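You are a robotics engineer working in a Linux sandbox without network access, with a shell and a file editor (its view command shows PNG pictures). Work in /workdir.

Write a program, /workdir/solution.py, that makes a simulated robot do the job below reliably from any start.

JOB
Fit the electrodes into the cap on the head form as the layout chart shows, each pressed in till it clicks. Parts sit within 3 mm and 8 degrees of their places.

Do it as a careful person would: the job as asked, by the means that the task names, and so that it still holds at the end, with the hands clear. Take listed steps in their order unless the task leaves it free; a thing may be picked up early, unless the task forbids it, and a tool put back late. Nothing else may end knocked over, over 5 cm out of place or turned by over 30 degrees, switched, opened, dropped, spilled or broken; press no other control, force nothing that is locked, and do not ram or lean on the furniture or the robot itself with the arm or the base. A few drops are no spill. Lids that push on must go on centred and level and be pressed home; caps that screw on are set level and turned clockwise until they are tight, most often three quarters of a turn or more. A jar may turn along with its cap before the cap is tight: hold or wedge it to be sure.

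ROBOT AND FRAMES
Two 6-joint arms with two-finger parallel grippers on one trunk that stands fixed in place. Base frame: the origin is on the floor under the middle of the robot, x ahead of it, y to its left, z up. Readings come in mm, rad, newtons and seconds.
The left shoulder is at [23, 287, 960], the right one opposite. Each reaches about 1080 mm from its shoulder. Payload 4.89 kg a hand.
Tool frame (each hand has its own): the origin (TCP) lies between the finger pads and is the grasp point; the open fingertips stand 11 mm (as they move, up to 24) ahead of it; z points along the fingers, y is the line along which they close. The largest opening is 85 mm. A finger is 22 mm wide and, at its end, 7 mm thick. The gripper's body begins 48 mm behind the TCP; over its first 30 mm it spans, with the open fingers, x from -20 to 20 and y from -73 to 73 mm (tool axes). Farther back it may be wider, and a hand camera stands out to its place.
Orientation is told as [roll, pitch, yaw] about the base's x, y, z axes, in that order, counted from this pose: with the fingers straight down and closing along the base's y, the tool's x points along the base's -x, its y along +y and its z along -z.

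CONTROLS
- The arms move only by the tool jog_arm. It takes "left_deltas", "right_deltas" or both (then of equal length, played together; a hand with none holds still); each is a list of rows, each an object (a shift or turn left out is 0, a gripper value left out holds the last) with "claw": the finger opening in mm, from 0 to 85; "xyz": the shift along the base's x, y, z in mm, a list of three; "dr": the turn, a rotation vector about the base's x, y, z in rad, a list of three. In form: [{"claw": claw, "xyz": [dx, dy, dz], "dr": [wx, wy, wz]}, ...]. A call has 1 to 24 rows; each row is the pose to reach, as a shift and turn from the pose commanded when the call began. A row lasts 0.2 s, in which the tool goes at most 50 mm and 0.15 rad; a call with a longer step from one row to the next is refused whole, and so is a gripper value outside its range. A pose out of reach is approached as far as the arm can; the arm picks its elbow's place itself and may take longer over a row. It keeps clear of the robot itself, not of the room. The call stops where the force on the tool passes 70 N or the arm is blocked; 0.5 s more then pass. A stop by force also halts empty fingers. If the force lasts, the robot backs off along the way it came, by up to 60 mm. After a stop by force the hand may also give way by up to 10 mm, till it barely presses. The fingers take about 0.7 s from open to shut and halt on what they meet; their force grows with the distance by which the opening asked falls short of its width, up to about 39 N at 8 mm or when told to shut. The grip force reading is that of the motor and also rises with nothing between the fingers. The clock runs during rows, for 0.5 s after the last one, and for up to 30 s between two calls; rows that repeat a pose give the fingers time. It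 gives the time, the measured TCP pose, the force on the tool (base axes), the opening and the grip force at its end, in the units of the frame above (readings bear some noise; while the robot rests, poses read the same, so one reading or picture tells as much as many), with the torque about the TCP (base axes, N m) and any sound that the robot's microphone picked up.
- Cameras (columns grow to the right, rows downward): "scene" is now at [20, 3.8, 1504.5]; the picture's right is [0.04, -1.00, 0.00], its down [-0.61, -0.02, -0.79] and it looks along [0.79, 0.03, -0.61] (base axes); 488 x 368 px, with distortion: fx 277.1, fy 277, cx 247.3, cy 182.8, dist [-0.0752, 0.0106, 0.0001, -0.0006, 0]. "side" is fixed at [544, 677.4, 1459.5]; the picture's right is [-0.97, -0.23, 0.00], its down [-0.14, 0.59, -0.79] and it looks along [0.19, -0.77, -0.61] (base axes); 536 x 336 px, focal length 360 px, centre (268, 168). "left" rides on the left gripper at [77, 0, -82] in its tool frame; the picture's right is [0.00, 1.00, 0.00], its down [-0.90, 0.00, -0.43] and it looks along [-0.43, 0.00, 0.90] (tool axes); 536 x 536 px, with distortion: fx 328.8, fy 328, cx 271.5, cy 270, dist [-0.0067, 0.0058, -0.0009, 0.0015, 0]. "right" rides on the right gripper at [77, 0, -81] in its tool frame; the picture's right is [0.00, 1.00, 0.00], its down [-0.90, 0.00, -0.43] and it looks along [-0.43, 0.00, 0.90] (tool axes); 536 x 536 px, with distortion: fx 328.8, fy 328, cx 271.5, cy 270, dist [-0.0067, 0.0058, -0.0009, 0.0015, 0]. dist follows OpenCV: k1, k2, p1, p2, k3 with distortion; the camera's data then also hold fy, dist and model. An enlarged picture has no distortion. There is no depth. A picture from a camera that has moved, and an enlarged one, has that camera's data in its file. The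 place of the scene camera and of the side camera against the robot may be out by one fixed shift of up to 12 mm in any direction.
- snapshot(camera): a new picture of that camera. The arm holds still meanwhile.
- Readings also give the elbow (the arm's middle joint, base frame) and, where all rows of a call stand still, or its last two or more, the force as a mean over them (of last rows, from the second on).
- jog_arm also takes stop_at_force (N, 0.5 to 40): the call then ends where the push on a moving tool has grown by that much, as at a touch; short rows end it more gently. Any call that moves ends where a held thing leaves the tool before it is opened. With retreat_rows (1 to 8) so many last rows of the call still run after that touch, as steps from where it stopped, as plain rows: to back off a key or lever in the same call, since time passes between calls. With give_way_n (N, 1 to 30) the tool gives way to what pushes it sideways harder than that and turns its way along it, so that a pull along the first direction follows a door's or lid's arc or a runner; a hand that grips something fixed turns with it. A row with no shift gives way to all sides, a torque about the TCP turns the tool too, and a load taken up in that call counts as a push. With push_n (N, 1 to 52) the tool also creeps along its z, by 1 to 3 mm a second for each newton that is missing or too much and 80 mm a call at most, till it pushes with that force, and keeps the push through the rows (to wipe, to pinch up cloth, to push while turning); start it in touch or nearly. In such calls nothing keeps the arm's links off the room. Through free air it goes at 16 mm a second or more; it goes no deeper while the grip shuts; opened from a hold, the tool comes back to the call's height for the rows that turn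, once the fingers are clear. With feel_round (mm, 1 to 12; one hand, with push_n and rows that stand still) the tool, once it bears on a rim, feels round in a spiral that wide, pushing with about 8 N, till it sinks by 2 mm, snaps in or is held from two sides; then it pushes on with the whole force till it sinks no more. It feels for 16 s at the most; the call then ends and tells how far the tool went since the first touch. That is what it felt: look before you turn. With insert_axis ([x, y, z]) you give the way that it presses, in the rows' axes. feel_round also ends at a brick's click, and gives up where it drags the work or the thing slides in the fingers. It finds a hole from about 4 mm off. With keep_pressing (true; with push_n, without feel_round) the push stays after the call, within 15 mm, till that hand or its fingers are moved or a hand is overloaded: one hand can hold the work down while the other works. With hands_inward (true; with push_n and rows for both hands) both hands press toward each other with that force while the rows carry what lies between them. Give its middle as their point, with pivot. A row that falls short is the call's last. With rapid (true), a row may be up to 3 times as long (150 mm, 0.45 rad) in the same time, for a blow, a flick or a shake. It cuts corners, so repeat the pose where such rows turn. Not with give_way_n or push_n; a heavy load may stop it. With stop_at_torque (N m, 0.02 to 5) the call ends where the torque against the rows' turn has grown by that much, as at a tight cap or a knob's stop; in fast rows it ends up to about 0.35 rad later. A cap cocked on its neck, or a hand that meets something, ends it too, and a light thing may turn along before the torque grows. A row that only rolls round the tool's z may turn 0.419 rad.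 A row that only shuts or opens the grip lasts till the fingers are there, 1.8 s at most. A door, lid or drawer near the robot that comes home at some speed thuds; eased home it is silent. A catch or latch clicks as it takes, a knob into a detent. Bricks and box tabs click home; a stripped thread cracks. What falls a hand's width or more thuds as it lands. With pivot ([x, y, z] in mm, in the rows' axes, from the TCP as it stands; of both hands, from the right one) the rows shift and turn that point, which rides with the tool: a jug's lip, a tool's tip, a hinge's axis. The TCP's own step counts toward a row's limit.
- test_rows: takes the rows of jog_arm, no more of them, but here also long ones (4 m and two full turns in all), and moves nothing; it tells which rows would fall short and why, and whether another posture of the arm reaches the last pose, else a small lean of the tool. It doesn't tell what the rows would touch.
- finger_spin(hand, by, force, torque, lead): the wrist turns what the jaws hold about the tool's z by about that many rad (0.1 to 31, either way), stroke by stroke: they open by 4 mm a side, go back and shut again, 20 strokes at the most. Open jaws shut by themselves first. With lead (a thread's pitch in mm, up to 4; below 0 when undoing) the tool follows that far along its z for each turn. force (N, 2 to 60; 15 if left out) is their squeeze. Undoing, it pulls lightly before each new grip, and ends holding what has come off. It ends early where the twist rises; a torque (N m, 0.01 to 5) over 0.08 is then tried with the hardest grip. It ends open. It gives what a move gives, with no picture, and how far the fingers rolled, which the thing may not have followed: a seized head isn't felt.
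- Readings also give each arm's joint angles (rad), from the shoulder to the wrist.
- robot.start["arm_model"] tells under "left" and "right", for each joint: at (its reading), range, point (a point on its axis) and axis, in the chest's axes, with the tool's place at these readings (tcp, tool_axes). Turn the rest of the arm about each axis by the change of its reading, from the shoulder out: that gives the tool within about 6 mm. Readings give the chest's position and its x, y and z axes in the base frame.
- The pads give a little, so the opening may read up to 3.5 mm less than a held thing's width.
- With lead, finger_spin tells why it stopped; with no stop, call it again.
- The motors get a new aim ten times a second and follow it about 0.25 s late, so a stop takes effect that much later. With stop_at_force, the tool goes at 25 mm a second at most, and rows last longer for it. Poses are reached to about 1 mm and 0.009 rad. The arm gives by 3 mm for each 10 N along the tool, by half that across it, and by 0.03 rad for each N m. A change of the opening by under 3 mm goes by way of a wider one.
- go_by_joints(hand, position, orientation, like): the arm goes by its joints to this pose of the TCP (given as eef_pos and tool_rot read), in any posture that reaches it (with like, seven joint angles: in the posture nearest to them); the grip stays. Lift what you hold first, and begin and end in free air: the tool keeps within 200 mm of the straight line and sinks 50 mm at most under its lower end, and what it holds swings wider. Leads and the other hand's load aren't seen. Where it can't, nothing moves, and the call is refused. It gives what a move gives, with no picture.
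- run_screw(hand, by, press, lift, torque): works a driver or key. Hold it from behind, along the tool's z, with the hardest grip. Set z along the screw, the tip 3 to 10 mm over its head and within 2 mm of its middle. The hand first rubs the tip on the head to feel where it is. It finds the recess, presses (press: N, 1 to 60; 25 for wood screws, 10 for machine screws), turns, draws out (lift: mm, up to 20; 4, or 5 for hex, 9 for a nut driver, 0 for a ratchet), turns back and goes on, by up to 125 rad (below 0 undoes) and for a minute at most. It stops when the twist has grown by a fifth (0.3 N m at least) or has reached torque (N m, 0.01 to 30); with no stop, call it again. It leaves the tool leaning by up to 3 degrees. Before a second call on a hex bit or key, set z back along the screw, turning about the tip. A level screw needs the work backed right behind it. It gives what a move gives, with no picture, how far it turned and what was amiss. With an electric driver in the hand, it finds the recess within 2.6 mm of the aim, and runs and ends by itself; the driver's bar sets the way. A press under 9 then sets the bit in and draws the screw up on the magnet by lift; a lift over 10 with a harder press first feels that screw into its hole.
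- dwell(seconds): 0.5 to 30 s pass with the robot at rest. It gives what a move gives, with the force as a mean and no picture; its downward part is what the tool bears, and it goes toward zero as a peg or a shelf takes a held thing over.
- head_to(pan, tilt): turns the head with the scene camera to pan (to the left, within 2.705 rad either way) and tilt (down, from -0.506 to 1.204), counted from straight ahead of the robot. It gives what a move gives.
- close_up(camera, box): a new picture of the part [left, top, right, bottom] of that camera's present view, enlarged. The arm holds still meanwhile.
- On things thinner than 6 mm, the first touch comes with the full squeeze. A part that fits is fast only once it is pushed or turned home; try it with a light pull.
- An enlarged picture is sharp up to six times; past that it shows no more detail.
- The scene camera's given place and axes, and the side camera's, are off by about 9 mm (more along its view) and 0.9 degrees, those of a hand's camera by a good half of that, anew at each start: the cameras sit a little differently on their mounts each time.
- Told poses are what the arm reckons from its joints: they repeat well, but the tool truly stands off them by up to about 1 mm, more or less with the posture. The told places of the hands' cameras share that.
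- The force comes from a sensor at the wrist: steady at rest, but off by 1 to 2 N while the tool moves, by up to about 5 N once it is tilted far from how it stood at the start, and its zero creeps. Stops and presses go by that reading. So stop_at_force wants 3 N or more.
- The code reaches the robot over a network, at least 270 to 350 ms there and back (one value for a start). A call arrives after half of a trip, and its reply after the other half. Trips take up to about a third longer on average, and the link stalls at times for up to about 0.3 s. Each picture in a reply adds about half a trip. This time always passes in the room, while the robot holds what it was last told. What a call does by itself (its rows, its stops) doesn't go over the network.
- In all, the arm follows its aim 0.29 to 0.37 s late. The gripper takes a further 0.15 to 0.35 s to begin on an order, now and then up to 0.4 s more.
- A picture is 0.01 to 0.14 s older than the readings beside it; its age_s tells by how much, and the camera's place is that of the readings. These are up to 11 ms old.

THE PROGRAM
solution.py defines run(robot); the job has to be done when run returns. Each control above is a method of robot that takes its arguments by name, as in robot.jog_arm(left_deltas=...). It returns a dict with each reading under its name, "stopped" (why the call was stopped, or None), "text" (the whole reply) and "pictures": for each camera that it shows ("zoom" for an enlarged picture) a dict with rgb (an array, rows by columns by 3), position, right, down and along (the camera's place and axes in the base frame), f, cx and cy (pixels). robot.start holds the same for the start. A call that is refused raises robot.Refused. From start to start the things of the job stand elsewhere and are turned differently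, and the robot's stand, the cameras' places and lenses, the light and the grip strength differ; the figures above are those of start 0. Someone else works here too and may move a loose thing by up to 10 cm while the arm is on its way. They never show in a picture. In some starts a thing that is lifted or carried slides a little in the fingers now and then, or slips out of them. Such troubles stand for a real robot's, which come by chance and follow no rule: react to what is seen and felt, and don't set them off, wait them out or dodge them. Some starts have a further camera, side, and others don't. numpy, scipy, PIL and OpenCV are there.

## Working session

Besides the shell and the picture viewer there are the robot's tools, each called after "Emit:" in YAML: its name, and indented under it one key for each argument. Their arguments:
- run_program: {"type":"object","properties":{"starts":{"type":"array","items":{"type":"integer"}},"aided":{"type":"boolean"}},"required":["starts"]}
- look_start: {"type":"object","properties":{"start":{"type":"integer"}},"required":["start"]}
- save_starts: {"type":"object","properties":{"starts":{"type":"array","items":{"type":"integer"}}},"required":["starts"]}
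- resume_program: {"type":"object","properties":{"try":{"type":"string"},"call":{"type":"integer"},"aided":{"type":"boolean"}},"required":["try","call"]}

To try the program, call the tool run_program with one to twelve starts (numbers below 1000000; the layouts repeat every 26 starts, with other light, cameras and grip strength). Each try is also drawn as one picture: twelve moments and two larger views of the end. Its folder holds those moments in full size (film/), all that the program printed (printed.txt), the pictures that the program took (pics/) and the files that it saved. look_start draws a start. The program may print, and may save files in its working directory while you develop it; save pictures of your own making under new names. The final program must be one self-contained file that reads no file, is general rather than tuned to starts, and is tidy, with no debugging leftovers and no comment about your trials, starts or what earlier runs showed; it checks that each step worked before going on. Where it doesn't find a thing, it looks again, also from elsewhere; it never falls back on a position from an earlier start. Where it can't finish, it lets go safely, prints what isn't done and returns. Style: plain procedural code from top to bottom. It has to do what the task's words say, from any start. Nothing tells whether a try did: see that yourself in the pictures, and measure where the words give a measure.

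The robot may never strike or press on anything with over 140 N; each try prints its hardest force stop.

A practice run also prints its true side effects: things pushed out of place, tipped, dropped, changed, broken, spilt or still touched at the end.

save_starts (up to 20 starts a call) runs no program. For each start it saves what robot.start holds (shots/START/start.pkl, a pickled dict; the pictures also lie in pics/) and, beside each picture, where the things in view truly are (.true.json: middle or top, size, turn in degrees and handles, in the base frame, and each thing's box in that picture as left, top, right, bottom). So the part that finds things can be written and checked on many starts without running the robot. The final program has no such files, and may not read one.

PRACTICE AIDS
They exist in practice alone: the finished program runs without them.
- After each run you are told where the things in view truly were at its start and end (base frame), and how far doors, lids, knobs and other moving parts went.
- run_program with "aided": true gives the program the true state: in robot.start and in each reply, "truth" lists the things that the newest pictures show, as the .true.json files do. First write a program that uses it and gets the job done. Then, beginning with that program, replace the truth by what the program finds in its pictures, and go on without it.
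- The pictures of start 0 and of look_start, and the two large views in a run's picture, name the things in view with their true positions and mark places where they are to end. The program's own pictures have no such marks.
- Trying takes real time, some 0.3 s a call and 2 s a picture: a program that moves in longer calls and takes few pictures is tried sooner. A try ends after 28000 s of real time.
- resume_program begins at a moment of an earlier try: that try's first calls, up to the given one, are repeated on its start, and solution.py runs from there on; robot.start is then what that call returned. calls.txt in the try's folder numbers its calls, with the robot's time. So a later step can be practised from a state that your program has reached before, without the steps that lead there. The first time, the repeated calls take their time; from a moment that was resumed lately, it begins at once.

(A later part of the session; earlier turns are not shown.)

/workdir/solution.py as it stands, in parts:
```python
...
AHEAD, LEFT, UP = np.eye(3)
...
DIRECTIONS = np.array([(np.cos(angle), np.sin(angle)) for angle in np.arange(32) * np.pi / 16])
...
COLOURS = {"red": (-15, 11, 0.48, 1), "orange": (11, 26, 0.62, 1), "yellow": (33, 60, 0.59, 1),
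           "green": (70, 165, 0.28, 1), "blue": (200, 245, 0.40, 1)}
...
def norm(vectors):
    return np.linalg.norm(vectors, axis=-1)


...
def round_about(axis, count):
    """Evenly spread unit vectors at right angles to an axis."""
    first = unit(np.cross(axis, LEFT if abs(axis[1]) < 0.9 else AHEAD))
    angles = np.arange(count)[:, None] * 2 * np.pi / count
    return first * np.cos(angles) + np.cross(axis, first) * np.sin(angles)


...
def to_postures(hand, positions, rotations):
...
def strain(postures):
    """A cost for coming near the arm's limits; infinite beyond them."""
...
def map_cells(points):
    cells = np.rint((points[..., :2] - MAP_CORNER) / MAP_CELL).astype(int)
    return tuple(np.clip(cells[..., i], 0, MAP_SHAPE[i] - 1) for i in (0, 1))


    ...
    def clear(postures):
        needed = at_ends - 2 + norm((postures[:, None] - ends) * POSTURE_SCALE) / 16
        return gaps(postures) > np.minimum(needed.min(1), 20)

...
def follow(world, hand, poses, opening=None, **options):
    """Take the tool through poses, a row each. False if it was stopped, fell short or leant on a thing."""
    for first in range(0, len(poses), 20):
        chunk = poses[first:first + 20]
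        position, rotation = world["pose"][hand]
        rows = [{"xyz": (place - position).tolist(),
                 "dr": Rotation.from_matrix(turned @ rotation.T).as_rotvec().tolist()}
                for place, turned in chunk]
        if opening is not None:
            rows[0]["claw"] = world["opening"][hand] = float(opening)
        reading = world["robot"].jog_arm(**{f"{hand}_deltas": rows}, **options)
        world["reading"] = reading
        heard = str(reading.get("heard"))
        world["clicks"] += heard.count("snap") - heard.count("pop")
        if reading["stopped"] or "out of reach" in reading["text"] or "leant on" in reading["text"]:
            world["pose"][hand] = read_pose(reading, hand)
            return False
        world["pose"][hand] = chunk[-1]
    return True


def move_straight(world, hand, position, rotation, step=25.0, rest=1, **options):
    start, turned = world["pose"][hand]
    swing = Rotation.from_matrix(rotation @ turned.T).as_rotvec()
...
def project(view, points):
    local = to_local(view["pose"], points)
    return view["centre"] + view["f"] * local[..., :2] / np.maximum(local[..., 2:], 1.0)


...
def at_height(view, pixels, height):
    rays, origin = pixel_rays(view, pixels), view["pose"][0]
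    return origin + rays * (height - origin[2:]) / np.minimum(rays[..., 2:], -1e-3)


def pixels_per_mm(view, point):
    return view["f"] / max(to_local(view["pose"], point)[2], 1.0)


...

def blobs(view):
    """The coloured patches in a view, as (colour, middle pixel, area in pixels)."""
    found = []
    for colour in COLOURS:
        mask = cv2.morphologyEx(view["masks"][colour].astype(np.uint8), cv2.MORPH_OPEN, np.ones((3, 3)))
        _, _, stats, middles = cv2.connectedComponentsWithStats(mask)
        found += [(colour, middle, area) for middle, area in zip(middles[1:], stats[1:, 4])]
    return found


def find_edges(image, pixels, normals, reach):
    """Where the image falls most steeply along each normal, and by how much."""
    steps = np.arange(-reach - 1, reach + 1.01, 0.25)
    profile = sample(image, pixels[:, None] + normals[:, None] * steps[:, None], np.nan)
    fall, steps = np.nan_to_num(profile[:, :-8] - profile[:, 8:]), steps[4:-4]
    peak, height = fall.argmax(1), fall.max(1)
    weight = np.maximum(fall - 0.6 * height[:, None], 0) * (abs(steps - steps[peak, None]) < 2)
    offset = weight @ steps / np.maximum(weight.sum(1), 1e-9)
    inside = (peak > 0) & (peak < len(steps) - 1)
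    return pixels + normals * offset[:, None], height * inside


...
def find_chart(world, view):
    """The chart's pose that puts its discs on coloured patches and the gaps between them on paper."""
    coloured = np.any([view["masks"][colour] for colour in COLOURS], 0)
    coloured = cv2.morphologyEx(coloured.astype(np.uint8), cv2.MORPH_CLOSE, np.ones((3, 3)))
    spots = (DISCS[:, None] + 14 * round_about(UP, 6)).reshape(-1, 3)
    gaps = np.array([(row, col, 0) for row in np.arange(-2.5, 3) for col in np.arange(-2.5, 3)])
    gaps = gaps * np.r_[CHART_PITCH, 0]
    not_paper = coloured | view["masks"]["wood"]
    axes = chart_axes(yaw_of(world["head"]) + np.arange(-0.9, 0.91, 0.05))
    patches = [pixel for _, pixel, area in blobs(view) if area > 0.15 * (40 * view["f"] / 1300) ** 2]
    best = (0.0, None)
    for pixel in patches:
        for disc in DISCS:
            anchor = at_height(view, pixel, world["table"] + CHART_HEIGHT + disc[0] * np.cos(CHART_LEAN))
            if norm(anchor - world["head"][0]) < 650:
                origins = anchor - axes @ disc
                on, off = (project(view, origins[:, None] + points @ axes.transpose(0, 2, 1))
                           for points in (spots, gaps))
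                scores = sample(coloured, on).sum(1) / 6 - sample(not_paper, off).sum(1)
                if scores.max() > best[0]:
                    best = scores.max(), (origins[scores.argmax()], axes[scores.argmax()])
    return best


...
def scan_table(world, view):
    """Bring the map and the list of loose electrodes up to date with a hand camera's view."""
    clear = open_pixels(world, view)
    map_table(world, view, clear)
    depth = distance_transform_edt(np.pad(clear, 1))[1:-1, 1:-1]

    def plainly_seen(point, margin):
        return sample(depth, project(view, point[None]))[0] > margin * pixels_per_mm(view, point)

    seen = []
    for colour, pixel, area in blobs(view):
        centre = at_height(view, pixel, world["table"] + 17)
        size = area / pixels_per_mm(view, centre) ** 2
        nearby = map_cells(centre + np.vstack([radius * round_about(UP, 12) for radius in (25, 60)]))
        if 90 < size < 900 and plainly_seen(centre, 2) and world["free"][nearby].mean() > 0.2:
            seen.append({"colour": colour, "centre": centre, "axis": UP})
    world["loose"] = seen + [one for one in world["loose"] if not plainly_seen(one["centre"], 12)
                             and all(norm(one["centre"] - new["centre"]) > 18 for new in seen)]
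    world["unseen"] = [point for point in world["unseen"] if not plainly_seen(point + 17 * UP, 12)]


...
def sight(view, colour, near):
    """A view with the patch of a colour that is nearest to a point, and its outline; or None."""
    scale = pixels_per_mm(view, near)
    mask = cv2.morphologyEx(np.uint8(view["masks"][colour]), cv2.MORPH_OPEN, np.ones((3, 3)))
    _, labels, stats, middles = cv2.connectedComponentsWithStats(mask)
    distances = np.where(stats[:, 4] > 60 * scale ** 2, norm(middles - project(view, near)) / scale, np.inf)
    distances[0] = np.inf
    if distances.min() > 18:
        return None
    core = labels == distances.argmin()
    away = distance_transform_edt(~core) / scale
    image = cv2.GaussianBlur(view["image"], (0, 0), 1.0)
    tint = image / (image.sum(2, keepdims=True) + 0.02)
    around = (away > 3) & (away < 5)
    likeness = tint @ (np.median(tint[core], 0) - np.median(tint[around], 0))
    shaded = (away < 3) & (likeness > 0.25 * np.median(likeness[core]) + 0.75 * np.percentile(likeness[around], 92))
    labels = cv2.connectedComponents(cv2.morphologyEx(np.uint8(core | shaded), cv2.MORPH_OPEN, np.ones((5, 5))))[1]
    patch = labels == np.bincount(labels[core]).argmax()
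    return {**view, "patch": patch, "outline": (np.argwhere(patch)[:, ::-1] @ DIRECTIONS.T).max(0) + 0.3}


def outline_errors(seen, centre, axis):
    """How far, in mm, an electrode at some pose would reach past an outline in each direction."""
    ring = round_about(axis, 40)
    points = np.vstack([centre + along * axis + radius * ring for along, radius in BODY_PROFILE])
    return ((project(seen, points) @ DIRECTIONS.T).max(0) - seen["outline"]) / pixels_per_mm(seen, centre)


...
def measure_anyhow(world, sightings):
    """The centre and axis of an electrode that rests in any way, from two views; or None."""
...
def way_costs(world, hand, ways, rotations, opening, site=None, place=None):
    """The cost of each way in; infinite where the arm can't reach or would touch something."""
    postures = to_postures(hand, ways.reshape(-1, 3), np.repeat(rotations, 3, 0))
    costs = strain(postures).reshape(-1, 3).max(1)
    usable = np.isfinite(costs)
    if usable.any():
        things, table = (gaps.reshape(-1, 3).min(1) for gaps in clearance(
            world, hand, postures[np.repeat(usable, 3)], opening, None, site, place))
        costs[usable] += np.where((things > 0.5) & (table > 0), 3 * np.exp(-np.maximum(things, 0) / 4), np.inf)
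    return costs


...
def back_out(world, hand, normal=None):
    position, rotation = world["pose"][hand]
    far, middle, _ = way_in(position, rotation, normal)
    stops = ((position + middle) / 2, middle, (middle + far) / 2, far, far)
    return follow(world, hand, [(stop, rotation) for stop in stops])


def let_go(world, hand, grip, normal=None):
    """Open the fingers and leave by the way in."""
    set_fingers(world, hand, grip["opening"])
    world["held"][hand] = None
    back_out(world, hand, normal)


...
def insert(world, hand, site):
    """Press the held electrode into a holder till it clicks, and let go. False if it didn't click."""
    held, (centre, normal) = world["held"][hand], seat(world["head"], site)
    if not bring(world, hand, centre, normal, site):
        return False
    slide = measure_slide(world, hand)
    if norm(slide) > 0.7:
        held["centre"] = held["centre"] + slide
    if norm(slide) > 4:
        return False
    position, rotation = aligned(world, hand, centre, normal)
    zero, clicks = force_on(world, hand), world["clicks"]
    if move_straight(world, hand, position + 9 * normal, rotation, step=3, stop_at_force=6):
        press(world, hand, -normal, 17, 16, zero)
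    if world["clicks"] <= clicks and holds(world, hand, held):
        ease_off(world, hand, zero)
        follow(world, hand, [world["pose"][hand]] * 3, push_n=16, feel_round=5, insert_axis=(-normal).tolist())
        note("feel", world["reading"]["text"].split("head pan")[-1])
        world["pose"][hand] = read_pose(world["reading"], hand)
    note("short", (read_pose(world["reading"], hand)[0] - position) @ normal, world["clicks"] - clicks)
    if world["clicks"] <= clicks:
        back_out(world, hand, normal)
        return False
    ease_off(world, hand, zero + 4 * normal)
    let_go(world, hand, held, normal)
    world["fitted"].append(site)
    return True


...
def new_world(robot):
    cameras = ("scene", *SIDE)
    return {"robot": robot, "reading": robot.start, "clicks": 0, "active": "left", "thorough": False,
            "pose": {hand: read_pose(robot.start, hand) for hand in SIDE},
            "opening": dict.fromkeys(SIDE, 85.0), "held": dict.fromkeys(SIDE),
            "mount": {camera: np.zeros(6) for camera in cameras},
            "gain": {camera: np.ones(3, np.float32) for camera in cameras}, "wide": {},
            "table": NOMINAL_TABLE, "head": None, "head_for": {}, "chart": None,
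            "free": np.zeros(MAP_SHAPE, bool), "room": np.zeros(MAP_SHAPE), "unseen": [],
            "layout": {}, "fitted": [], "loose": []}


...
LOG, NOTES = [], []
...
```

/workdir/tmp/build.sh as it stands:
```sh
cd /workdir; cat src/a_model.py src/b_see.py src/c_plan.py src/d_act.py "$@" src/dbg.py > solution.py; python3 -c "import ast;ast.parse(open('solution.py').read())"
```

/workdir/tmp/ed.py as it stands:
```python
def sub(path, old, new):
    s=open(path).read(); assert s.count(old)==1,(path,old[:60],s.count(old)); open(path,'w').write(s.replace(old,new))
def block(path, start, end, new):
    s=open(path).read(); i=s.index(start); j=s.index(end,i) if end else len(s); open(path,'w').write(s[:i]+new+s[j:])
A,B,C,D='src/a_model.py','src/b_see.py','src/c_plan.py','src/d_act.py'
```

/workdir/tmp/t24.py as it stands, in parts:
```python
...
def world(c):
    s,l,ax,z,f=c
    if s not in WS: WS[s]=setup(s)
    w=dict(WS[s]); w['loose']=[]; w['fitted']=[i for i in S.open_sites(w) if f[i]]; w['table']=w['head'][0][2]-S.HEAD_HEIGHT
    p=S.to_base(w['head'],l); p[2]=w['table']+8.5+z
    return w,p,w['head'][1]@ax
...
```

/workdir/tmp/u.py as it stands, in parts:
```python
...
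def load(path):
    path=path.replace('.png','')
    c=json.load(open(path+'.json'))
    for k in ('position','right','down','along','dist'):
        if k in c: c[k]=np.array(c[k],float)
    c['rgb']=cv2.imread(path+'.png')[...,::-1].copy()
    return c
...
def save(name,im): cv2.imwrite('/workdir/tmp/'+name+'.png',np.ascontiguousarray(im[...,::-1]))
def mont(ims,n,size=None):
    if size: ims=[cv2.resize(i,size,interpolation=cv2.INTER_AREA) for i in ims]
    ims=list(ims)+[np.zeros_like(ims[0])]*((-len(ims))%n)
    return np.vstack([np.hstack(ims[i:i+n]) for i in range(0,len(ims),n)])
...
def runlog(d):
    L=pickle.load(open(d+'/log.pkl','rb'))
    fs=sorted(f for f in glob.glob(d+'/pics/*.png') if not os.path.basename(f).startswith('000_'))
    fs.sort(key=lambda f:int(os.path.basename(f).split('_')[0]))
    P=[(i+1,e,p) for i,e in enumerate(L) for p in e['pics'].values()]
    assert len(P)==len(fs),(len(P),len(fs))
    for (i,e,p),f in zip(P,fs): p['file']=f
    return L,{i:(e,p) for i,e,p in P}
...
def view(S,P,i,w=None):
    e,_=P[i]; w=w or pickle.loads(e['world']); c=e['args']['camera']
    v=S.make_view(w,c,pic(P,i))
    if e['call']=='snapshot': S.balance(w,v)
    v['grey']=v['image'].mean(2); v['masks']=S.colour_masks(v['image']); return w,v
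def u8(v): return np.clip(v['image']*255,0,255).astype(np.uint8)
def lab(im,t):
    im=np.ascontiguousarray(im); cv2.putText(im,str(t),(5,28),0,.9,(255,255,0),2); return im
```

View /workdir/tmp/a.png

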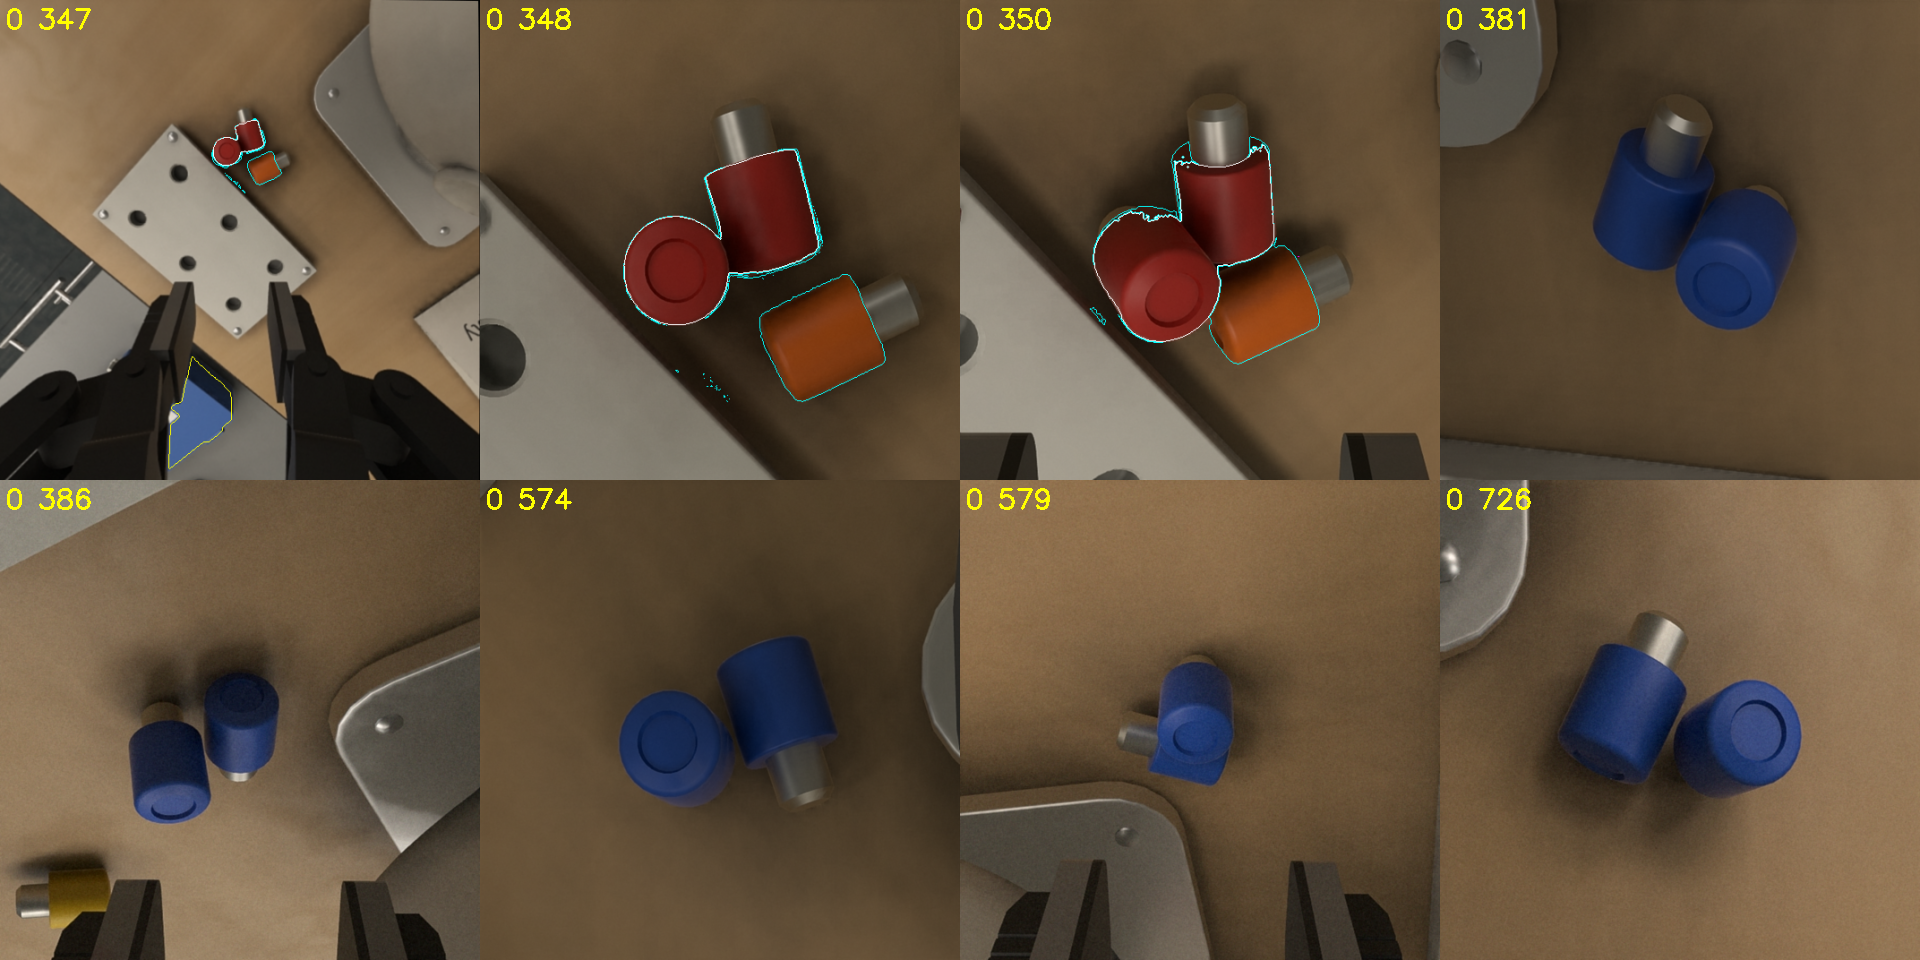

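```bash
cd /workdir && cp -r src tmp/src_016 && python - <<'E'
import sys; sys.path.insert(0,'tmp')
from ed import *
block(B,'def blobs(view):','def find_edges','''def patches(mask):
    """A mask's patches: a picture of their numbers, counted from 1, and their middles and areas."""
    mask = cv2.morphologyEx(np.uint8(mask), cv2.MORPH_OPEN, np.ones((3, 3)))
    _, labels, stats, middles = cv2.connectedComponentsWithStats(mask)
    return labels, middles[1:], stats[1:, 4]


def electrode_patches(view, colour, height):
    """The patches of a colour. One that is too large for an electrode at this height is cut at its waist."""
    labels, middles, areas = patches(view["masks"][colour])
    mask = labels > 0
    for number, (middle, area) in enumerate(zip(middles, areas), 1):
        scale = pixels_per_mm(view, at_height(view, middle, height))
        if 430 < area / scale ** 2 < 1200:
            count, cores = cv2.connectedComponents(np.uint8(distance_transform_edt(labels == number) > 7 * scale))
            if count > 2:
                owners = np.float32(cores[tuple(distance_transform_edt(cores == 0, return_indices=True)[1])])
                mask &= (labels != number) | (cv2.dilate(owners, np.ones((3, 3))) == owners)
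    return patches(mask)


''')
sub(B,'''    patches = [pixel for _, pixel, area in blobs(view) if area > 0.15 * (40 * view["f"] / 1300) ** 2]
    best = (0.0, None)
    for pixel in patches:
''','''    middles = [middle for colour in COLOURS for middle, area in zip(*patches(view["masks"][colour])[1:])
               if area > 0.15 * (40 * view["f"] / 1300) ** 2]
    best = (0.0, None)
    for pixel in middles:
''')
block(B,'''    for colour, pixel, area in blobs(view):
        centre = at_height(view, pixel, world["table"] + 17)''','''    world["loose"] = seen +''','''    for colour in COLOURS:
        for middle, area in zip(*electrode_patches(view, colour, world["table"] + 17)[1:]):
            centre = at_height(view, middle, world["table"] + 17)
            size = area / pixels_per_mm(view, centre) ** 2
            nearby = map_cells(centre + np.vstack([radius * round_about(UP, 12) for radius in (25, 60)]))
            if 90 < size < 900 and plainly_seen(centre, 2) and world["free"][nearby].mean() > 0.2:
                seen.append({"colour": colour, "centre": centre, "axis": UP})
''')
block(B,'''    mask = cv2.morphologyEx(np.uint8(view["masks"][colour]), cv2.MORPH_OPEN, np.ones((3, 3)))
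    _, labels, stats, middles = cv2.connectedComponentsWithStats(mask)
    distances =''','''def outline_errors''','''    labels, middles, areas = electrode_patches(view, colour, near[2])
    large = areas > 60 * scale ** 2
    distances = np.where(large, norm(middles - project(view, near)) / scale, np.inf)
    if not (distances < 18).any():
        return None
    core = labels == distances.argmin() + 1
    others = np.r_[False, large][labels] & ~core
    away = distance_transform_edt(~core) / scale
    if others.any():
        away[~core & (distance_transform_edt(~others) < 3 * scale)] = np.inf
    image = cv2.GaussianBlur(view["image"], (0, 0), 1.0)
    tint = image / (image.sum(2, keepdims=True) + 0.02)
    around = (away > 3) & (away < 5)
    likeness = tint @ (np.median(tint[core], 0) - np.median(tint[around], 0))
    shaded = (away < 3) & (likeness > 0.25 * np.median(likeness[core]) + 0.75 * np.percentile(likeness[around], 92))
    labels = cv2.connectedComponents(cv2.morphologyEx(np.uint8(core | shaded), cv2.MORPH_OPEN, np.ones((5, 5))))[1]
    patch = labels == np.bincount(labels[core]).argmax()
    return {**view, "patch": patch, "outline": (np.argwhere(patch)[:, ::-1] @ DIRECTIONS.T).max(0) + 0.3}


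''')
sub(C,'''    """The cost of each way in; infinite where the arm can't reach or would touch something."""
    postures = to_postures(hand, ways.reshape(-1, 3), np.repeat(rotations, 3, 0))
    costs = strain(postures).reshape(-1, 3).max(1)
''','''    """The cost of each way in: high near one that failed, infinite if out of reach or not clear."""
    postures = to_postures(hand, ways.reshape(-1, 3), np.repeat(rotations, 3, 0))
    costs = strain(postures).reshape(-1, 3).max(1)
    for position, rotation in world["failed_ways"]:
        costs += 4 * ((norm(ways.reshape(-1, 3, 3)[:, 2] - position) < 20) & ((rotations * rotation).sum((1, 2)) > 2.85))
''')
sub(D,'''            return True
    let_go(world, hand, grip)
    return False
''','''            return True
    world["failed_ways"].append((position, rotation))
    let_go(world, hand, grip)
    return False
''')
sub(D,'''    if world["clicks"] <= clicks:
        back_out(world, hand, normal)
''','''    if world["clicks"] <= clicks:
        world["failed_ways"].append((position, rotation))
        back_out(world, hand, normal)
''')
sub(D,'''"layout": {}, "fitted": [], "loose": []}''','''"layout": {}, "fitted": [], "loose": [], "failed_ways": []}''')
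E
sh tmp/build.sh; grep -n "blobs" solution.py; cat > tmp/t33.py <<'E'
import sys; sys.path.insert(0,'tmp'); sys.path.insert(0,'.')
from u import *
import solution as S
np.set_printoptions(precision=2,suppress=True,linewidth=200)
L,P=runlog('runs/016_start0'); W=pickle.load(open('runs/016_start0/world.pkl','rb'))
ims=[]
keys=sorted(P)
for last,col,pts in [(350,'red',[(744,-165,738),(745,-146,729)]),(547,'red',[(744,-165,738),(745,-146,729)]),(569,'red',[(744,-165,738),(745,-146,729)]),(648,'red',[(744,-165,738),(745,-146,729)]),(800,'red',[(744,-165,738),(745,-146,729)]),(381,'blue',[(737,52,729),(720,57,738)]),(574,'blue',[(737,52,729),(720,57,738)]),(726,'blue',[(737,52,729),(720,57,738)])]:
    k=keys.index(last); vs=[view(S,P,i) for i in keys[k-1:k+1]]; w=vs[1][0]
    pics=[u8(v).copy() for _,v in vs]
    for p in pts:
        ss=[S.sight(v,col,np.array(p,float)) for _,v in vs]
        r=all(ss) and S.measure_anyhow(w,ss); print(last,p,r,S.NOTES[-1][:18])
        for s,im in zip(ss,pics):
            if s: cv2.drawContours(im,cv2.findContours(np.uint8(s['patch']),cv2.RETR_LIST,cv2.CHAIN_APPROX_NONE)[0],-1,(0,255,0),2)
    ims+=[lab(cv2.resize(i,(300,300),interpolation=cv2.INTER_AREA),last) for i in pics]
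    wv=view(S,P,keys[k-2])[1]; print('   wide',[ (S.at_height(wv,m,737).round(),int(a/S.pixels_per_mm(wv,S.at_height(wv,m,737))**2)) for m,a in zip(*S.electrode_patches(wv,col,737)[1:]) if S.norm(S.at_height(wv,m,737)-pts[0])<40])
save('a',mont(ims,6))
E
python tmp/t33.py
```

```text
350 (744, -165, 738) (array([ 745.53, -164.57,  739.  ]), array([0., 0., 1.])) 0 anyhow 0.24 [ 74
350 (745, -146, 729) (array([ 749.  , -147.47,  729.5 ]), array([ 0.87, -0.49,  0.  ])) 0 anyhow 0.45 [ 74
   wide [(array([ 749., -148.,  737.]), 283), (array([ 745., -165.,  737.]), 275)]
547 (744, -165, 738) (array([ 745.38, -164.56,  739.  ]), array([0., 0., 1.])) 0 anyhow 0.31 [ 74
547 (745, -146, 729) (array([ 748.85, -147.45,  729.5 ]), array([ 0.88, -0.47,  0.  ])) 0 anyhow 0.47 [ 74
   wide [(array([ 749., -148.,  737.]), 296), (array([ 744., -164.,  737.]), 273)]
569 (744, -165, 738) (array([ 745.92, -165.06,  739.  ]), array([0., 0., 1.])) 0 anyhow 0.27 [ 74
569 (745, -146, 729) (array([ 748.92, -147.44,  729.5 ]), array([ 0.87, -0.49,  0.  ])) 0 anyhow 0.44 [ 74
   wide [(array([ 749., -147.,  737.]), 269), (array([ 746., -166.,  737.]), 282)]
648 (744, -165, 738) (array([ 745.22, -164.36,  739.  ]), array([0., 0., 1.])) 0 anyhow 0.43 [ 74
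648 (745, -146, 729) (array([ 747.86, -156.58,  729.5 ]), array([ 0.99, -0.17,  0.  ])) 0 anyhow 0.43 [ 74
   wide [(array([ 747., -158.,  737.]), 494)]
800 (744, -165, 738) (array([ 744.12, -165.98,  739.  ]), array([0., 0., 1.])) 0 anyhow 0.13 [ 74
800 (745, -146, 729) (array([ 748.93, -148.54,  729.5 ]), array([ 0.83, -0.56,  0.  ])) 0 anyhow 0.31 [ 74
   wide [(array([ 750., -149.,  737.]), 293), (array([ 742., -166.,  737.]), 284)]
381 (737, 52, 729) (array([737.59,  52.79, 729.5 ]), array([0.41, 0.91, 0.  ])) 0 anyhow 0.25 [737
381 (720, 57, 738) (array([720.03,  57.32, 739.  ]), array([0., 0., 1.])) 0 anyhow 0.07 [720
   wide [(array([737.,  53., 737.]), 262), (array([720.,  57., 737.]), 242)]
574 (737, 52, 729) (array([738.2 ,  52.39, 729.5 ]), array([0.46, 0.89, 0.  ])) 0 anyhow 0.37 [738
574 (720, 57, 738) (array([721.58,  56.81, 739.  ]), array([0., 0., 1.])) 0 anyhow 0.37 [720
   wide [(array([721.,  55., 737.]), 231), (array([737.,  55., 737.]), 224)]
726 (737, 52, 729) (array([736.97,  51.81, 728.87]), array([0.41, 0.91, 0.  ])) 0 anyhow 0.3 [736.
726 (720, 57, 738) (array([719.58,  56.54, 738.37]), array([0., 0., 1.])) 0 anyhow 0.11 [719
   wide [(array([736.,  51., 737.]), 245), (array([721.,  57., 737.]), 238)]
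```

View /workdir/tmp/a.png

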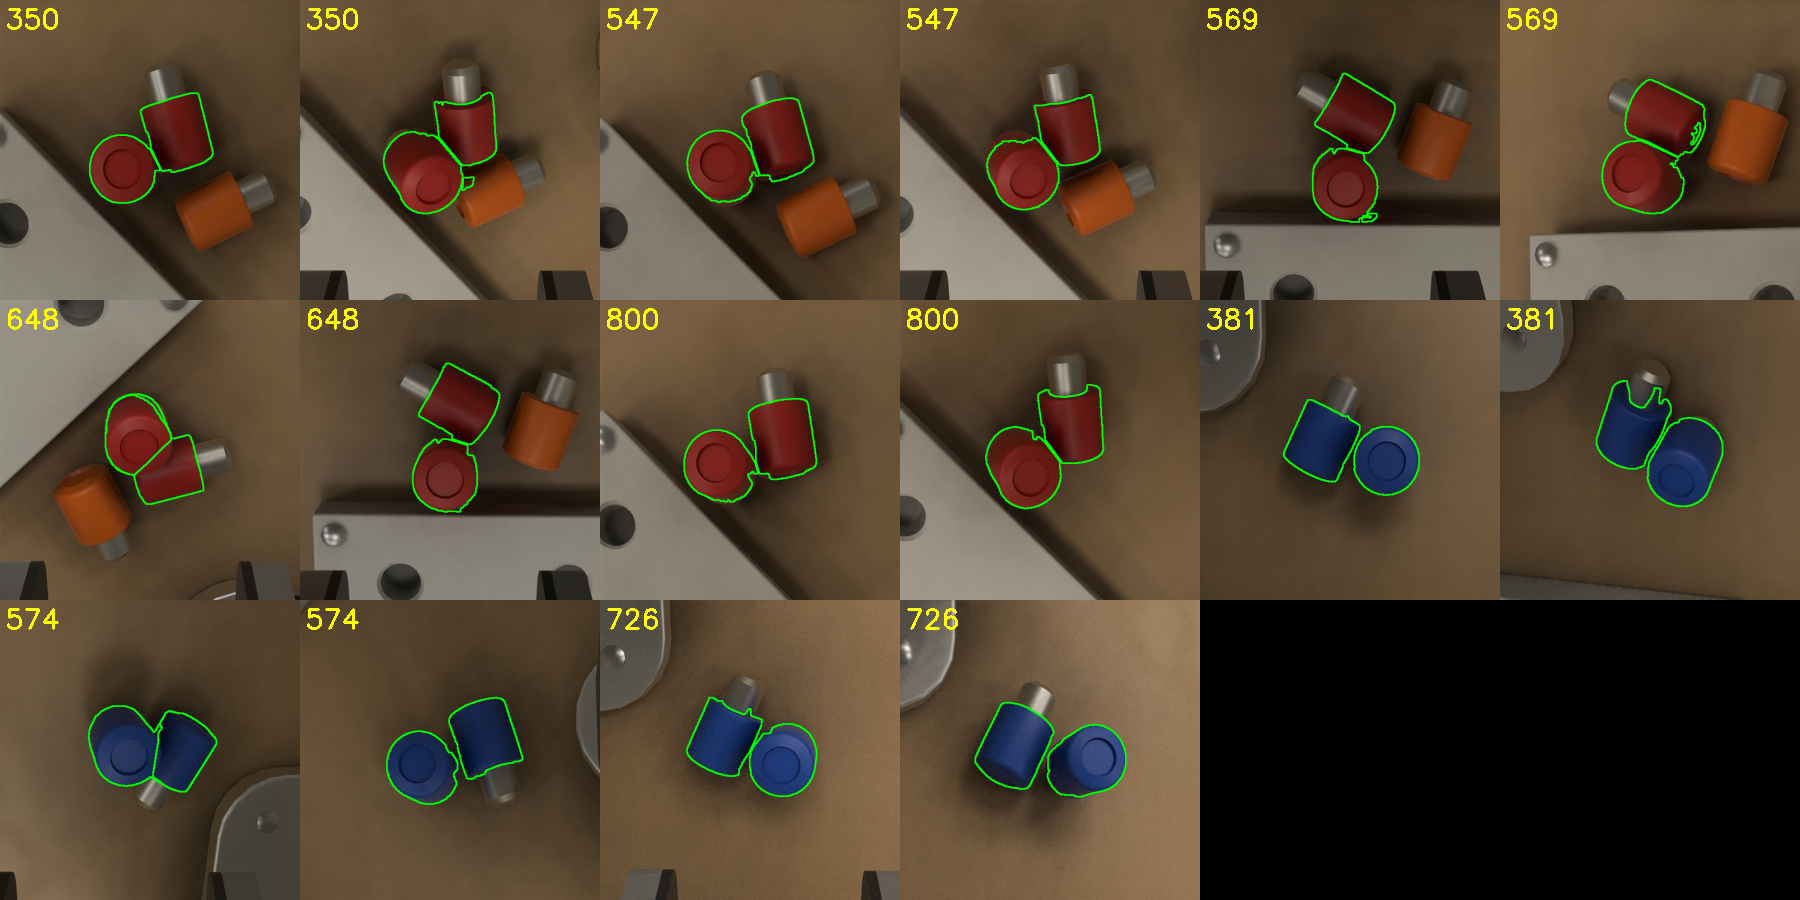

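```bash
cd /workdir && cat tmp/t5.py; cat tmp/dry_a.txt | head -20
```

```text
import sys; sys.path.insert(0,'tmp'); sys.path.insert(0,'.')
from u import *
import solution as S, time
np.set_printoptions(precision=1,suppress=True,linewidth=200)
D=pickle.load(open('tmp/layouts.pkl','rb')); W=pickle.load(open('runs/007_start17/world.pkl','rb')); D[17]['head']=W['head']; D[17]['chart']=W['chart']
LAY={'Fz':'orange','FC4':'blue','FCz':'yellow','FC3':'red','C4':'blue','C2':'blue','Cz':'green','C1':'red','C3':'red','CP4':'blue','CP3':'red'}
def setup(s,seed=0):
    d=D[s]; st=pickle.load(open(f'shots/{s}/start.pkl','rb'))
    class R:
        start=st; rows=0
        def jog_arm(s,**k):
            s.rows+=len(k.get('left_deltas',k.get('right_deltas')))+4
            return {'stopped':None,'text':'','left_grip_width':29,'right_grip_width':29}
    w=S._new(R()); w['opening']={'left':29,'right':29}
    for h in S.SIDE: S.park(w,h)
    w['head']=h=d['head']; w['head_for']={'left':h,'right':h}
    w['chart']=d['chart'] if s not in(5,10) else (S.to_base(h,np.array([250,230,-93.])),S.chart_axes(S.yaw_of(h)))
    w['layout']={i:LAY.get(n) for i,n in enumerate(S.NAMES)}
    cells=np.moveaxis(np.indices(S.MAP_SHAPE),0,-1)*2.+S.MAP_CORNER; cells=np.dstack([cells,np.full(S.MAP_SHAPE,735.)]); q=S.to_local(h,cells)
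    free=(q[...,0]>-250)&(q[...,0]<450)&(q[...,1]>-277)&(q[...,1]<420)&~((abs(q[...,0])<72)&(abs(abs(q[...,1])-182)<43))
    cols=list(LAY.values()); np.random.default_rng(seed+s).shuffle(cols)
    for t,c in zip(d['E'],cols):
        p=np.array(t['centre']); l=S.to_local(h,p)
        if abs(l[0])<88 and abs(l[1])<84 and abs(l[0])/88+abs(l[1])/84<1.9:
            k=int(abs(l[1])-84>abs(l[0])-88); l[k]=np.sign(l[k])*(88,84)[k]; p=S.to_base(h,l)
        ax=S.UP if t['tilt']<45 else S.turn(np.random.default_rng(seed+s).uniform(0,7)*S.UP)@S.AHEAD
        p[2]=738 if t['tilt']<45 else 728.5
        w['loose'].append({'colour':c,'centre':p,'axis':ax}); free|=S.norm(cells[...,:2]-p[:2])<12
    w['free']=free; w['room']=np.maximum(S.distance_transform_edt(free)-.5,0)*2
    return w
def name(p):
    g=p['grip']; return f"{p['hand'][0]}{np.degrees(np.arctan2(g['axis'][0],-g['axis'][2])):.0f}{'w' if g['opening']>30 else ''}>{S.NAMES[p['site']] if 'site' in p else 'T'}"
def step(w,one=None):
        w['thorough']=False
        for o in w['loose']: o.setdefault('tries',0)
        one,hand,th=S.choose_next(w,[one] if one else w['loose']); w['thorough']=one['tries']>1
        rest=[o for o in w['loose'] if o is not one]
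        ok=S.go_and_see(w,hand,one['centre'],(210,270,340,420)); eye=S.hand_camera(w,hand)[0]
        tag='' if ok else '!see'
        m=S.sight_margin(w,eye,one['centre'])[0]; sl=np.arccos(S.unit(eye-one['centre'])[2])
        if m<9 or sl>.5: tag+=f'(m{m:.0f} s{sl:.1f})'
        p=S.plan_move(w,one,th)
        if not p and one.get('tries',0)<2: one['tries']=one.get('tries',0)+1; return 'later'
        if not p: w['loose']=rest; return f"NOPLAN{S.to_local(w['head'],one['centre'])[:2].round()}"+tag
        hand,grip,R=p['hand'],p['grip'],p['rotation']; pos=one['centre']-R@grip['centre']
        if not(S.take_turn(w,hand) and S.go_before(w,hand,pos,R)): tag+='!pick'
        w['pose'][hand]=(S.way_in(pos,R)[0],R); w['loose']=rest; w['held'][hand]=grip
        m=S.sight_margin(w,S.hand_camera(w,hand)[0],one['centre'])[0]
        if m<5: tag+=f'(pre{m:.0f})'
        c,ax=S.seat(w['head'],p['site']) if 'site' in p else p['rest']; n=ax if 'site' in p else None
        cs,Rs=S.approaches(w,hand,[grip],c,ax,p.get('site')); pos=c-Rs[0]@grip['centre']
        if not S.go_before(w,hand,pos,Rs[0],n): tag+='!bring'
        w['pose'][hand]=(S.way_in(pos,Rs[0],n)[0],Rs[0]); w['held'][hand]=None
        if 'site' in p: w['fitted'].append(p['site'])
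        else: w['loose'].append({'colour':one['colour'],'centre':c,'axis':ax if grip['opening']<30 else S.turn(np.random.uniform(0,7)*S.UP)@one['axis']})
        return name(p)+(f"[{p['cost']:.0f}]" if p['cost']>4.5 else '')+tag
def dry(w):
    out=[]
    while w['loose'] and len(out)<20: out.append(step(w))
    return out
if __name__=='__main__':
    for s in map(int,sys.argv[1:]):
        w=setup(s); t=time.time(); o=dry(w); print(s,' '.join(o),f'| {w["robot"].rows*.2:.0f}s cpu{time.time()-t:.0f}',flush=True)
6 l-15>CP4 r0>CP3 r-15>C4 r-15>C2 r-15>Cz r-15>C1 r-30>C3 r15>FC4 r15>FC3 r0>FCz l-30>Fz | 171s cpu39
17 l55>CP3 l-45>C3 l0>T l-15>C1 later l-15>Cz l0>CP4 l15>C2 l0>FCz l-30>C4 l30>Fz l-30>FC4 later NOPLAN[  88. -212.] | 152s cpu42
0 l-15>CP4 r-15>CP3 l60>T l0>C4 l-15>C2 r-15>Cz r-15>C1 l-45>C3 l-30>FC4 l-30>FC3 r-15>FCz r0>Fz | 180s cpu52
1 r-30>CP3 l0>CP4 l-45>C3 l0>C2 l-15>Cz l-30>C1 l-30>C4 l-30>FC3 l30>FC4 l-15>FCz l15>Fz | 145s cpu48
2 l0>CP4 r0>CP3 r-30>C4 r-15>C2 r0>Cz r0>C1 r-15>C3 l-15>FC4 l-30>FC3 l0>FCz l0>Fz | 145s cpu59
3 l-15>CP4 r0>CP3 l0>C4 l-15>C2 l-30>Cz r0>C1 r-15>C3 r-30>FC4 l-30>FC3 l15>FCz l0>Fz | 164s cpu57
4 l-30>CP4 l0>C4 l-15>C2 l-30>FC4 l-30>Cz l-15>CP3 l0>C1 l0>FCz l-30>C3 l0>Fz l45>FC3 | 136s cpu65
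5 l-15>CP4 r-15>CP3 l0>C4 l-30>C2 l-15>Cz l-30>C1 l-45>C3 l-30>FC4 l-45>FC3 r-30>FCz r0>Fz | 169s cpu50
7 l-45>CP4 l-30>C4 l-30>C2 l0>FC4 l-30>Cz r0>CP3 r15>C1 l0>FCz l-30>C3 l0>Fz l15>FC3 | 152s cpu74
8 l-15>CP3 l0>CP4 l0>C3 l-30>C1 l-30>Cz l0>C2 l15>C4 l-30>FC3 l15>FC4 l-30>FCz l-15>Fz | 125s cpu67
```

```bash
cd /workdir && cp solution.py tmp/dry_solution.py && sed 's/^import solution as S/import dry_solution as S/' tmp/t5.py > tmp/t5d.py && (OMP_NUM_THREADS=1 nohup python tmp/t5d.py $(seq 0 25) > tmp/dry_c.txt 2>&1 &) ; sh tmp/build.sh tmp/stress.py
```

```text
(no output)
```

Emit:
run_program:
  starts: [6,0,3,1]
  aided: true

```text
start 6: the program ran to its end; ended at 2145 s after 958 calls; force stops 0; side effects: none; picture: runs/018_start6/film.png
truly, at the start (base frame, mm): cap electrode middle [846.0, -24.0, 734.0], turned -161.0 degrees; cap electrode middle [906.0, -344.0, 734.0], turned -40.0 degrees; cap electrode middle [595.0, -99.0, 734.0], turned -60.0 degrees; cap electrode middle [610.0, -314.0, 734.0], turned -117.0 degrees; cap electrode middle [828.0, -419.0, 734.0], turned 33.0 degrees; cap electrode middle [679.0, -365.0, 734.0], turned -20.0 degrees; cap electrode middle [704.0, 52.0, 734.0], turned -73.0 degrees; cap electrode middle [858.0, -89.0, 734.0], turned -79.0 degrees; cap electrode middle [617.0, -209.0, 734.0], turned -122.0 degrees
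truly, at the end (base frame, mm): cap electrode middle [700.0, -280.0, 935.0], turned 135.0 degrees; cap electrode middle [735.0, -280.0, 951.0], turned -119.0 degrees; cap electrode middle [775.0, -280.0, 957.0], turned -170.0 degrees; cap electrode middle [740.0, -347.0, 923.0], turned -43.0 degrees; cap electrode middle [810.0, -347.0, 923.0], turned -131.0 degrees; cap electrode middle [775.0, -349.0, 928.0], turned 68.0 degrees; cap electrode middle [775.0, -317.0, 949.0], turned -82.0 degrees; cap electrode middle [740.0, -213.0, 923.0], turned 2.0 degrees; cap electrode middle [810.0, -213.0, 923.0], turned -52.0 degrees; cap electrode middle [775.0, -243.0, 949.0], turned -77.0 degrees; cap electrode middle [775.0, -211.0, 928.0], turned 119.0 degrees
truly, parts that move: white mailer front wall turns from 90 (shut) to 0 (open) degrees: 0 at the start, 0 to 0 on the way, 0 at the end; white mailer left front ear turns from 90 (shut) to 0 (open) degrees: -0 at the start, -0 to -0 on the way, -0 at the end; white mailer right front ear turns from 90 (shut) to 0 (open) degrees: -0 at the start, -0 to -0 on the way, -0 at the end; white mailer right inner wall turns from 90 (shut) to 0 (open) degrees: 0 at the start, 0 to 0 on the way, 0 at the end; electrode box catch turns from 0 (shut) to 90 (open) degrees: 0 at the start, 0 to 0 on the way, 0 at the end; white mailer right wall top turns from 90 (shut) to 0 (open) degrees: 0 at the start, 0 to 0 on the way, 0 at the end; white mailer right back ear turns from 90 (shut) to 0 (open) degrees: 0 at the start, 0 to 0 on the way, 0 at the end; white mailer right outer wall turns from 90 (shut) to 0 (open) degrees: -0 at the start, -0 to -0 on the way, -0 at the end
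open [] clicks 11

start 0: the program ran to its end; ended at 2635 s after 1096 calls; force stops 0; side effects: none; picture: runs/018_start0/film.png
truly, at the start (base frame, mm): cap electrode middle [695.0, -34.0, 734.0], turned -45.0 degrees; cap electrode middle [900.0, -172.0, 734.0], turned 95.0 degrees; cap electrode middle [651.0, -29.0, 734.0], turned -134.0 degrees; cap electrode middle [745.0, -164.0, 734.0], turned 142.0 degrees; cap electrode middle [626.0, -155.0, 734.0], turned -22.0 degrees; cap electrode middle [727.0, 108.0, 734.0], turned -174.0 degrees; cap electrode middle [624.0, -233.0, 734.0], turned -8.0 degrees; cap electrode middle [911.0, 122.0, 734.0], turned 47.0 degrees; cap electrode middle [682.0, 238.0, 728.0], turned 36.0 degrees; cap electrode middle [888.0, 229.0, 734.0], turned -70.0 degrees; cap electrode middle [721.0, 57.0, 734.0], turned 142.0 degrees
truly, at the end (base frame, mm): cap electrode middle [750.0, -30.0, 935.0], turned -111.0 degrees; cap electrode middle [785.0, -30.0, 951.0], turned 125.0 degrees; cap electrode middle [825.0, -30.0, 957.0], turned 38.0 degrees; cap electrode middle [825.0, -67.0, 949.0], turned -16.0 degrees; cap electrode middle [790.0, -97.0, 923.0], turned 6.0 degrees; cap electrode middle [825.0, -98.0, 928.0], turned -117.0 degrees; cap electrode middle [860.0, -97.0, 923.0], turned -39.0 degrees; cap electrode middle [790.0, 37.0, 923.0], turned 116.0 degrees; cap electrode middle [860.0, 37.0, 923.0], turned -138.0 degrees; cap electrode middle [825.0, 39.0, 928.0], turned -5.0 degrees; cap electrode middle [825.0, 8.0, 949.0], turned -150.0 degrees
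truly, parts that move: white mailer right inner wall turns from 90 (shut) to 0 (open) degrees: 0 at the start, 0 to 0 on the way, 0 at the end; white mailer right wall top turns from 90 (shut) to 0 (open) degrees: 0 at the start, 0 to 0 on the way, 0 at the end; white mailer right back ear turns from 90 (shut) to 0 (open) degrees: 0 at the start, 0 to 0 on the way, 0 at the end; white mailer right outer wall turns from 90 (shut) to 0 (open) degrees: -0 at the start, -0 to -0 on the way, -0 at the end; electrode box catch turns from 0 (shut) to 90 (open) degrees: 0 at the start, 0 to 0 on the way, 0 at the end; electrode box lid turns from 0 (shut) to 105 (open) degrees: -0 at the start, -0 to -0 on the way, -0 at the end; white mailer right lid wing turns from 90 (shut) to 0 (open) degrees: 0 at the start, 0 to 0 on the way, 0 at the end; white mailer right front ear turns from 90 (shut) to 0 (open) degrees: -0 at the start, -0 to -0 on the way, -0 at the end
open [] clicks 11

start 3: the program ran to its end; ended at 1777 s after 758 calls; force stops 0; side effects: none; picture: runs/018_start3/film.png
truly, at the start (base frame, mm): cap electrode middle [591.0, -72.0, 734.0], turned 2.0 degrees; cap electrode middle [920.0, -243.0, 734.0], turned -98.0 degrees; cap electrode middle [577.0, -182.0, 734.0], turned -110.0 degrees; cap electrode middle [783.0, 50.0, 734.0], turned -121.0 degrees; cap electrode middle [684.0, -159.0, 734.0], turned -77.0 degrees; cap electrode middle [626.0, -140.0, 734.0], turned 164.0 degrees; cap electrode middle [642.0, -59.0, 734.0], turned -8.0 degrees; cap electrode middle [693.0, 217.0, 734.0], turned -17.0 degrees; cap electrode middle [627.0, -192.0, 734.0], turned -103.0 degrees; cap electrode middle [603.0, 14.0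, 734.0], turned -118.0 degrees; cap electrode middle [839.0, 69.0, 734.0], turned -17.0 degrees
truly, at the end (base frame, mm): cap electrode middle [700.0, -80.0, 935.0], turned 25.0 degrees; cap electrode middle [735.0, -80.0, 951.0], turned 161.0 degrees; cap electrode middle [775.0, -80.0, 957.0], turned 21.0 degrees; cap electrode middle [775.0, -149.0, 928.0], turned 155.0 degrees; cap electrode middle [775.0, -117.0, 949.0], turned -176.0 degrees; cap electrode middle [810.0, -147.0, 923.0], turned -122.0 degrees; cap electrode middle [740.0, -147.0, 923.0], turned -13.0 degrees; cap electrode middle [740.0, -13.0, 923.0], turned 0.0 degrees; cap electrode middle [775.0, -43.0, 949.0], turned -116.0 degrees; cap electrode middle [775.0, -11.0, 928.0], turned 27.0 degrees; cap electrode middle [810.0, -13.0, 923.0], turned 20.0 degrees
truly, parts that move: white mailer right inner wall turns from 90 (shut) to 0 (open) degrees: 0 at the start, 0 to 0 on the way, 0 at the end; white mailer right wall top turns from 90 (shut) to 0 (open) degrees: 0 at the start, 0 to 0 on the way, 0 at the end; white mailer right back ear turns from 90 (shut) to 0 (open) degrees: 0 at the start, 0 to 0 on the way, 0 at the end; white mailer right outer wall turns from 90 (shut) to 0 (open) degrees: -0 at the start, -0 to -0 on the way, -0 at the end; electrode box catch turns from 0 (shut) to 90 (open) degrees: 0 at the start, 0 to 0 on the way, 0 at the end; white mailer right front ear turns from 90 (shut) to 0 (open) degrees: -0 at the start, -0 to -0 on the way, -0 at the end; white mailer right lid wing turns from 90 (shut) to 0 (open) degrees: 0 at the start, 0 to 0 on the way, 0 at the end; electrode box lid turns from 0 (shut) to 105 (open) degrees: -0 at the start, -0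 to -0 on the way, -0 at the end
open [] clicks 11

start 1: the program ran to its end; ended at 1935 s after 831 calls; force stops 0; side effects: cap electrode c1 on the floor; picture: runs/018_start1/film.png
truly, at the start (base frame, mm): cap electrode middle [846.0, 214.0, 734.0], turned -129.0 degrees; cap electrode middle [882.0, 13.0, 734.0], turned 179.0 degrees; cap electrode middle [732.0, 275.0, 734.0], turned 67.0 degrees; cap electrode middle [659.0, -115.0, 734.0], turned 84.0 degrees; cap electrode middle [703.0, 51.0, 734.0], turned -27.0 degrees; cap electrode middle [844.0, 45.0, 734.0], turned 36.0 degrees; cap electrode middle [758.0, -210.0, 734.0], turned -41.0 degrees; cap electrode middle [784.0, 38.0, 734.0], turned 11.0 degrees; cap electrode middle [587.0, 76.0, 734.0], turned 90.0 degrees; cap electrode middle [631.0, -64.0, 734.0], turned 84.0 degrees; cap electrode middle [844.0, 134.0, 734.0], turned -79.0 degrees
truly, at the end (base frame, mm): cap electrode middle [700.0, -80.0, 935.0], turned 47.0 degrees; cap electrode middle [735.0, -80.0, 951.0], turned -134.0 degrees; cap electrode middle [775.0, -80.0, 957.0], turned 112.0 degrees; cap electrode middle [810.0, -147.0, 923.0], turned 17.0 degrees; cap electrode middle [775.0, -117.0, 949.0], turned -179.0 degrees; cap electrode middle [775.0, -149.0, 928.0], turned -42.0 degrees; cap electrode middle [775.0, -43.0, 949.0], turned 0.0 degrees; cap electrode middle [810.0, -13.0, 923.0], turned 69.0 degrees; cap electrode middle [775.0, -11.0, 928.0], turned 9.0 degrees; cap electrode middle [740.0, -13.0, 923.0], turned -124.0 degrees
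truly, parts that move: white mailer right inner wall turns from 90 (shut) to 0 (open) degrees: 0 at the start, 0 to 0 on the way, 0 at the end; white mailer right wall top turns from 90 (shut) to 0 (open) degrees: 0 at the start, 0 to 0 on the way, 0 at the end; white mailer right back ear turns from 90 (shut) to 0 (open) degrees: 0 at the start, 0 to 0 on the way, 0 at the end; white mailer right lid wing turns from 90 (shut) to 0 (open) degrees: 0 at the start, 0 to 0 on the way, 0 at the end; electrode box catch turns from 0 (shut) to 90 (open) degrees: 0 at the start, 0 to 0 on the way, 0 at the end; white mailer right outer wall turns from 90 (shut) to 0 (open) degrees: -0 at the start, -0 to -0 on the way, -0 at the end; electrode box lid turns from 0 (shut) to 105 (open) degrees: -0 at the start, -0 to -0 on the way, -0 at the end; stapler arm turns from 0 (shut) to 9 (open) degrees: -0 at the start, -0 to -0 on the way, -0 at the end
open ['FC3'] clicks 10
```

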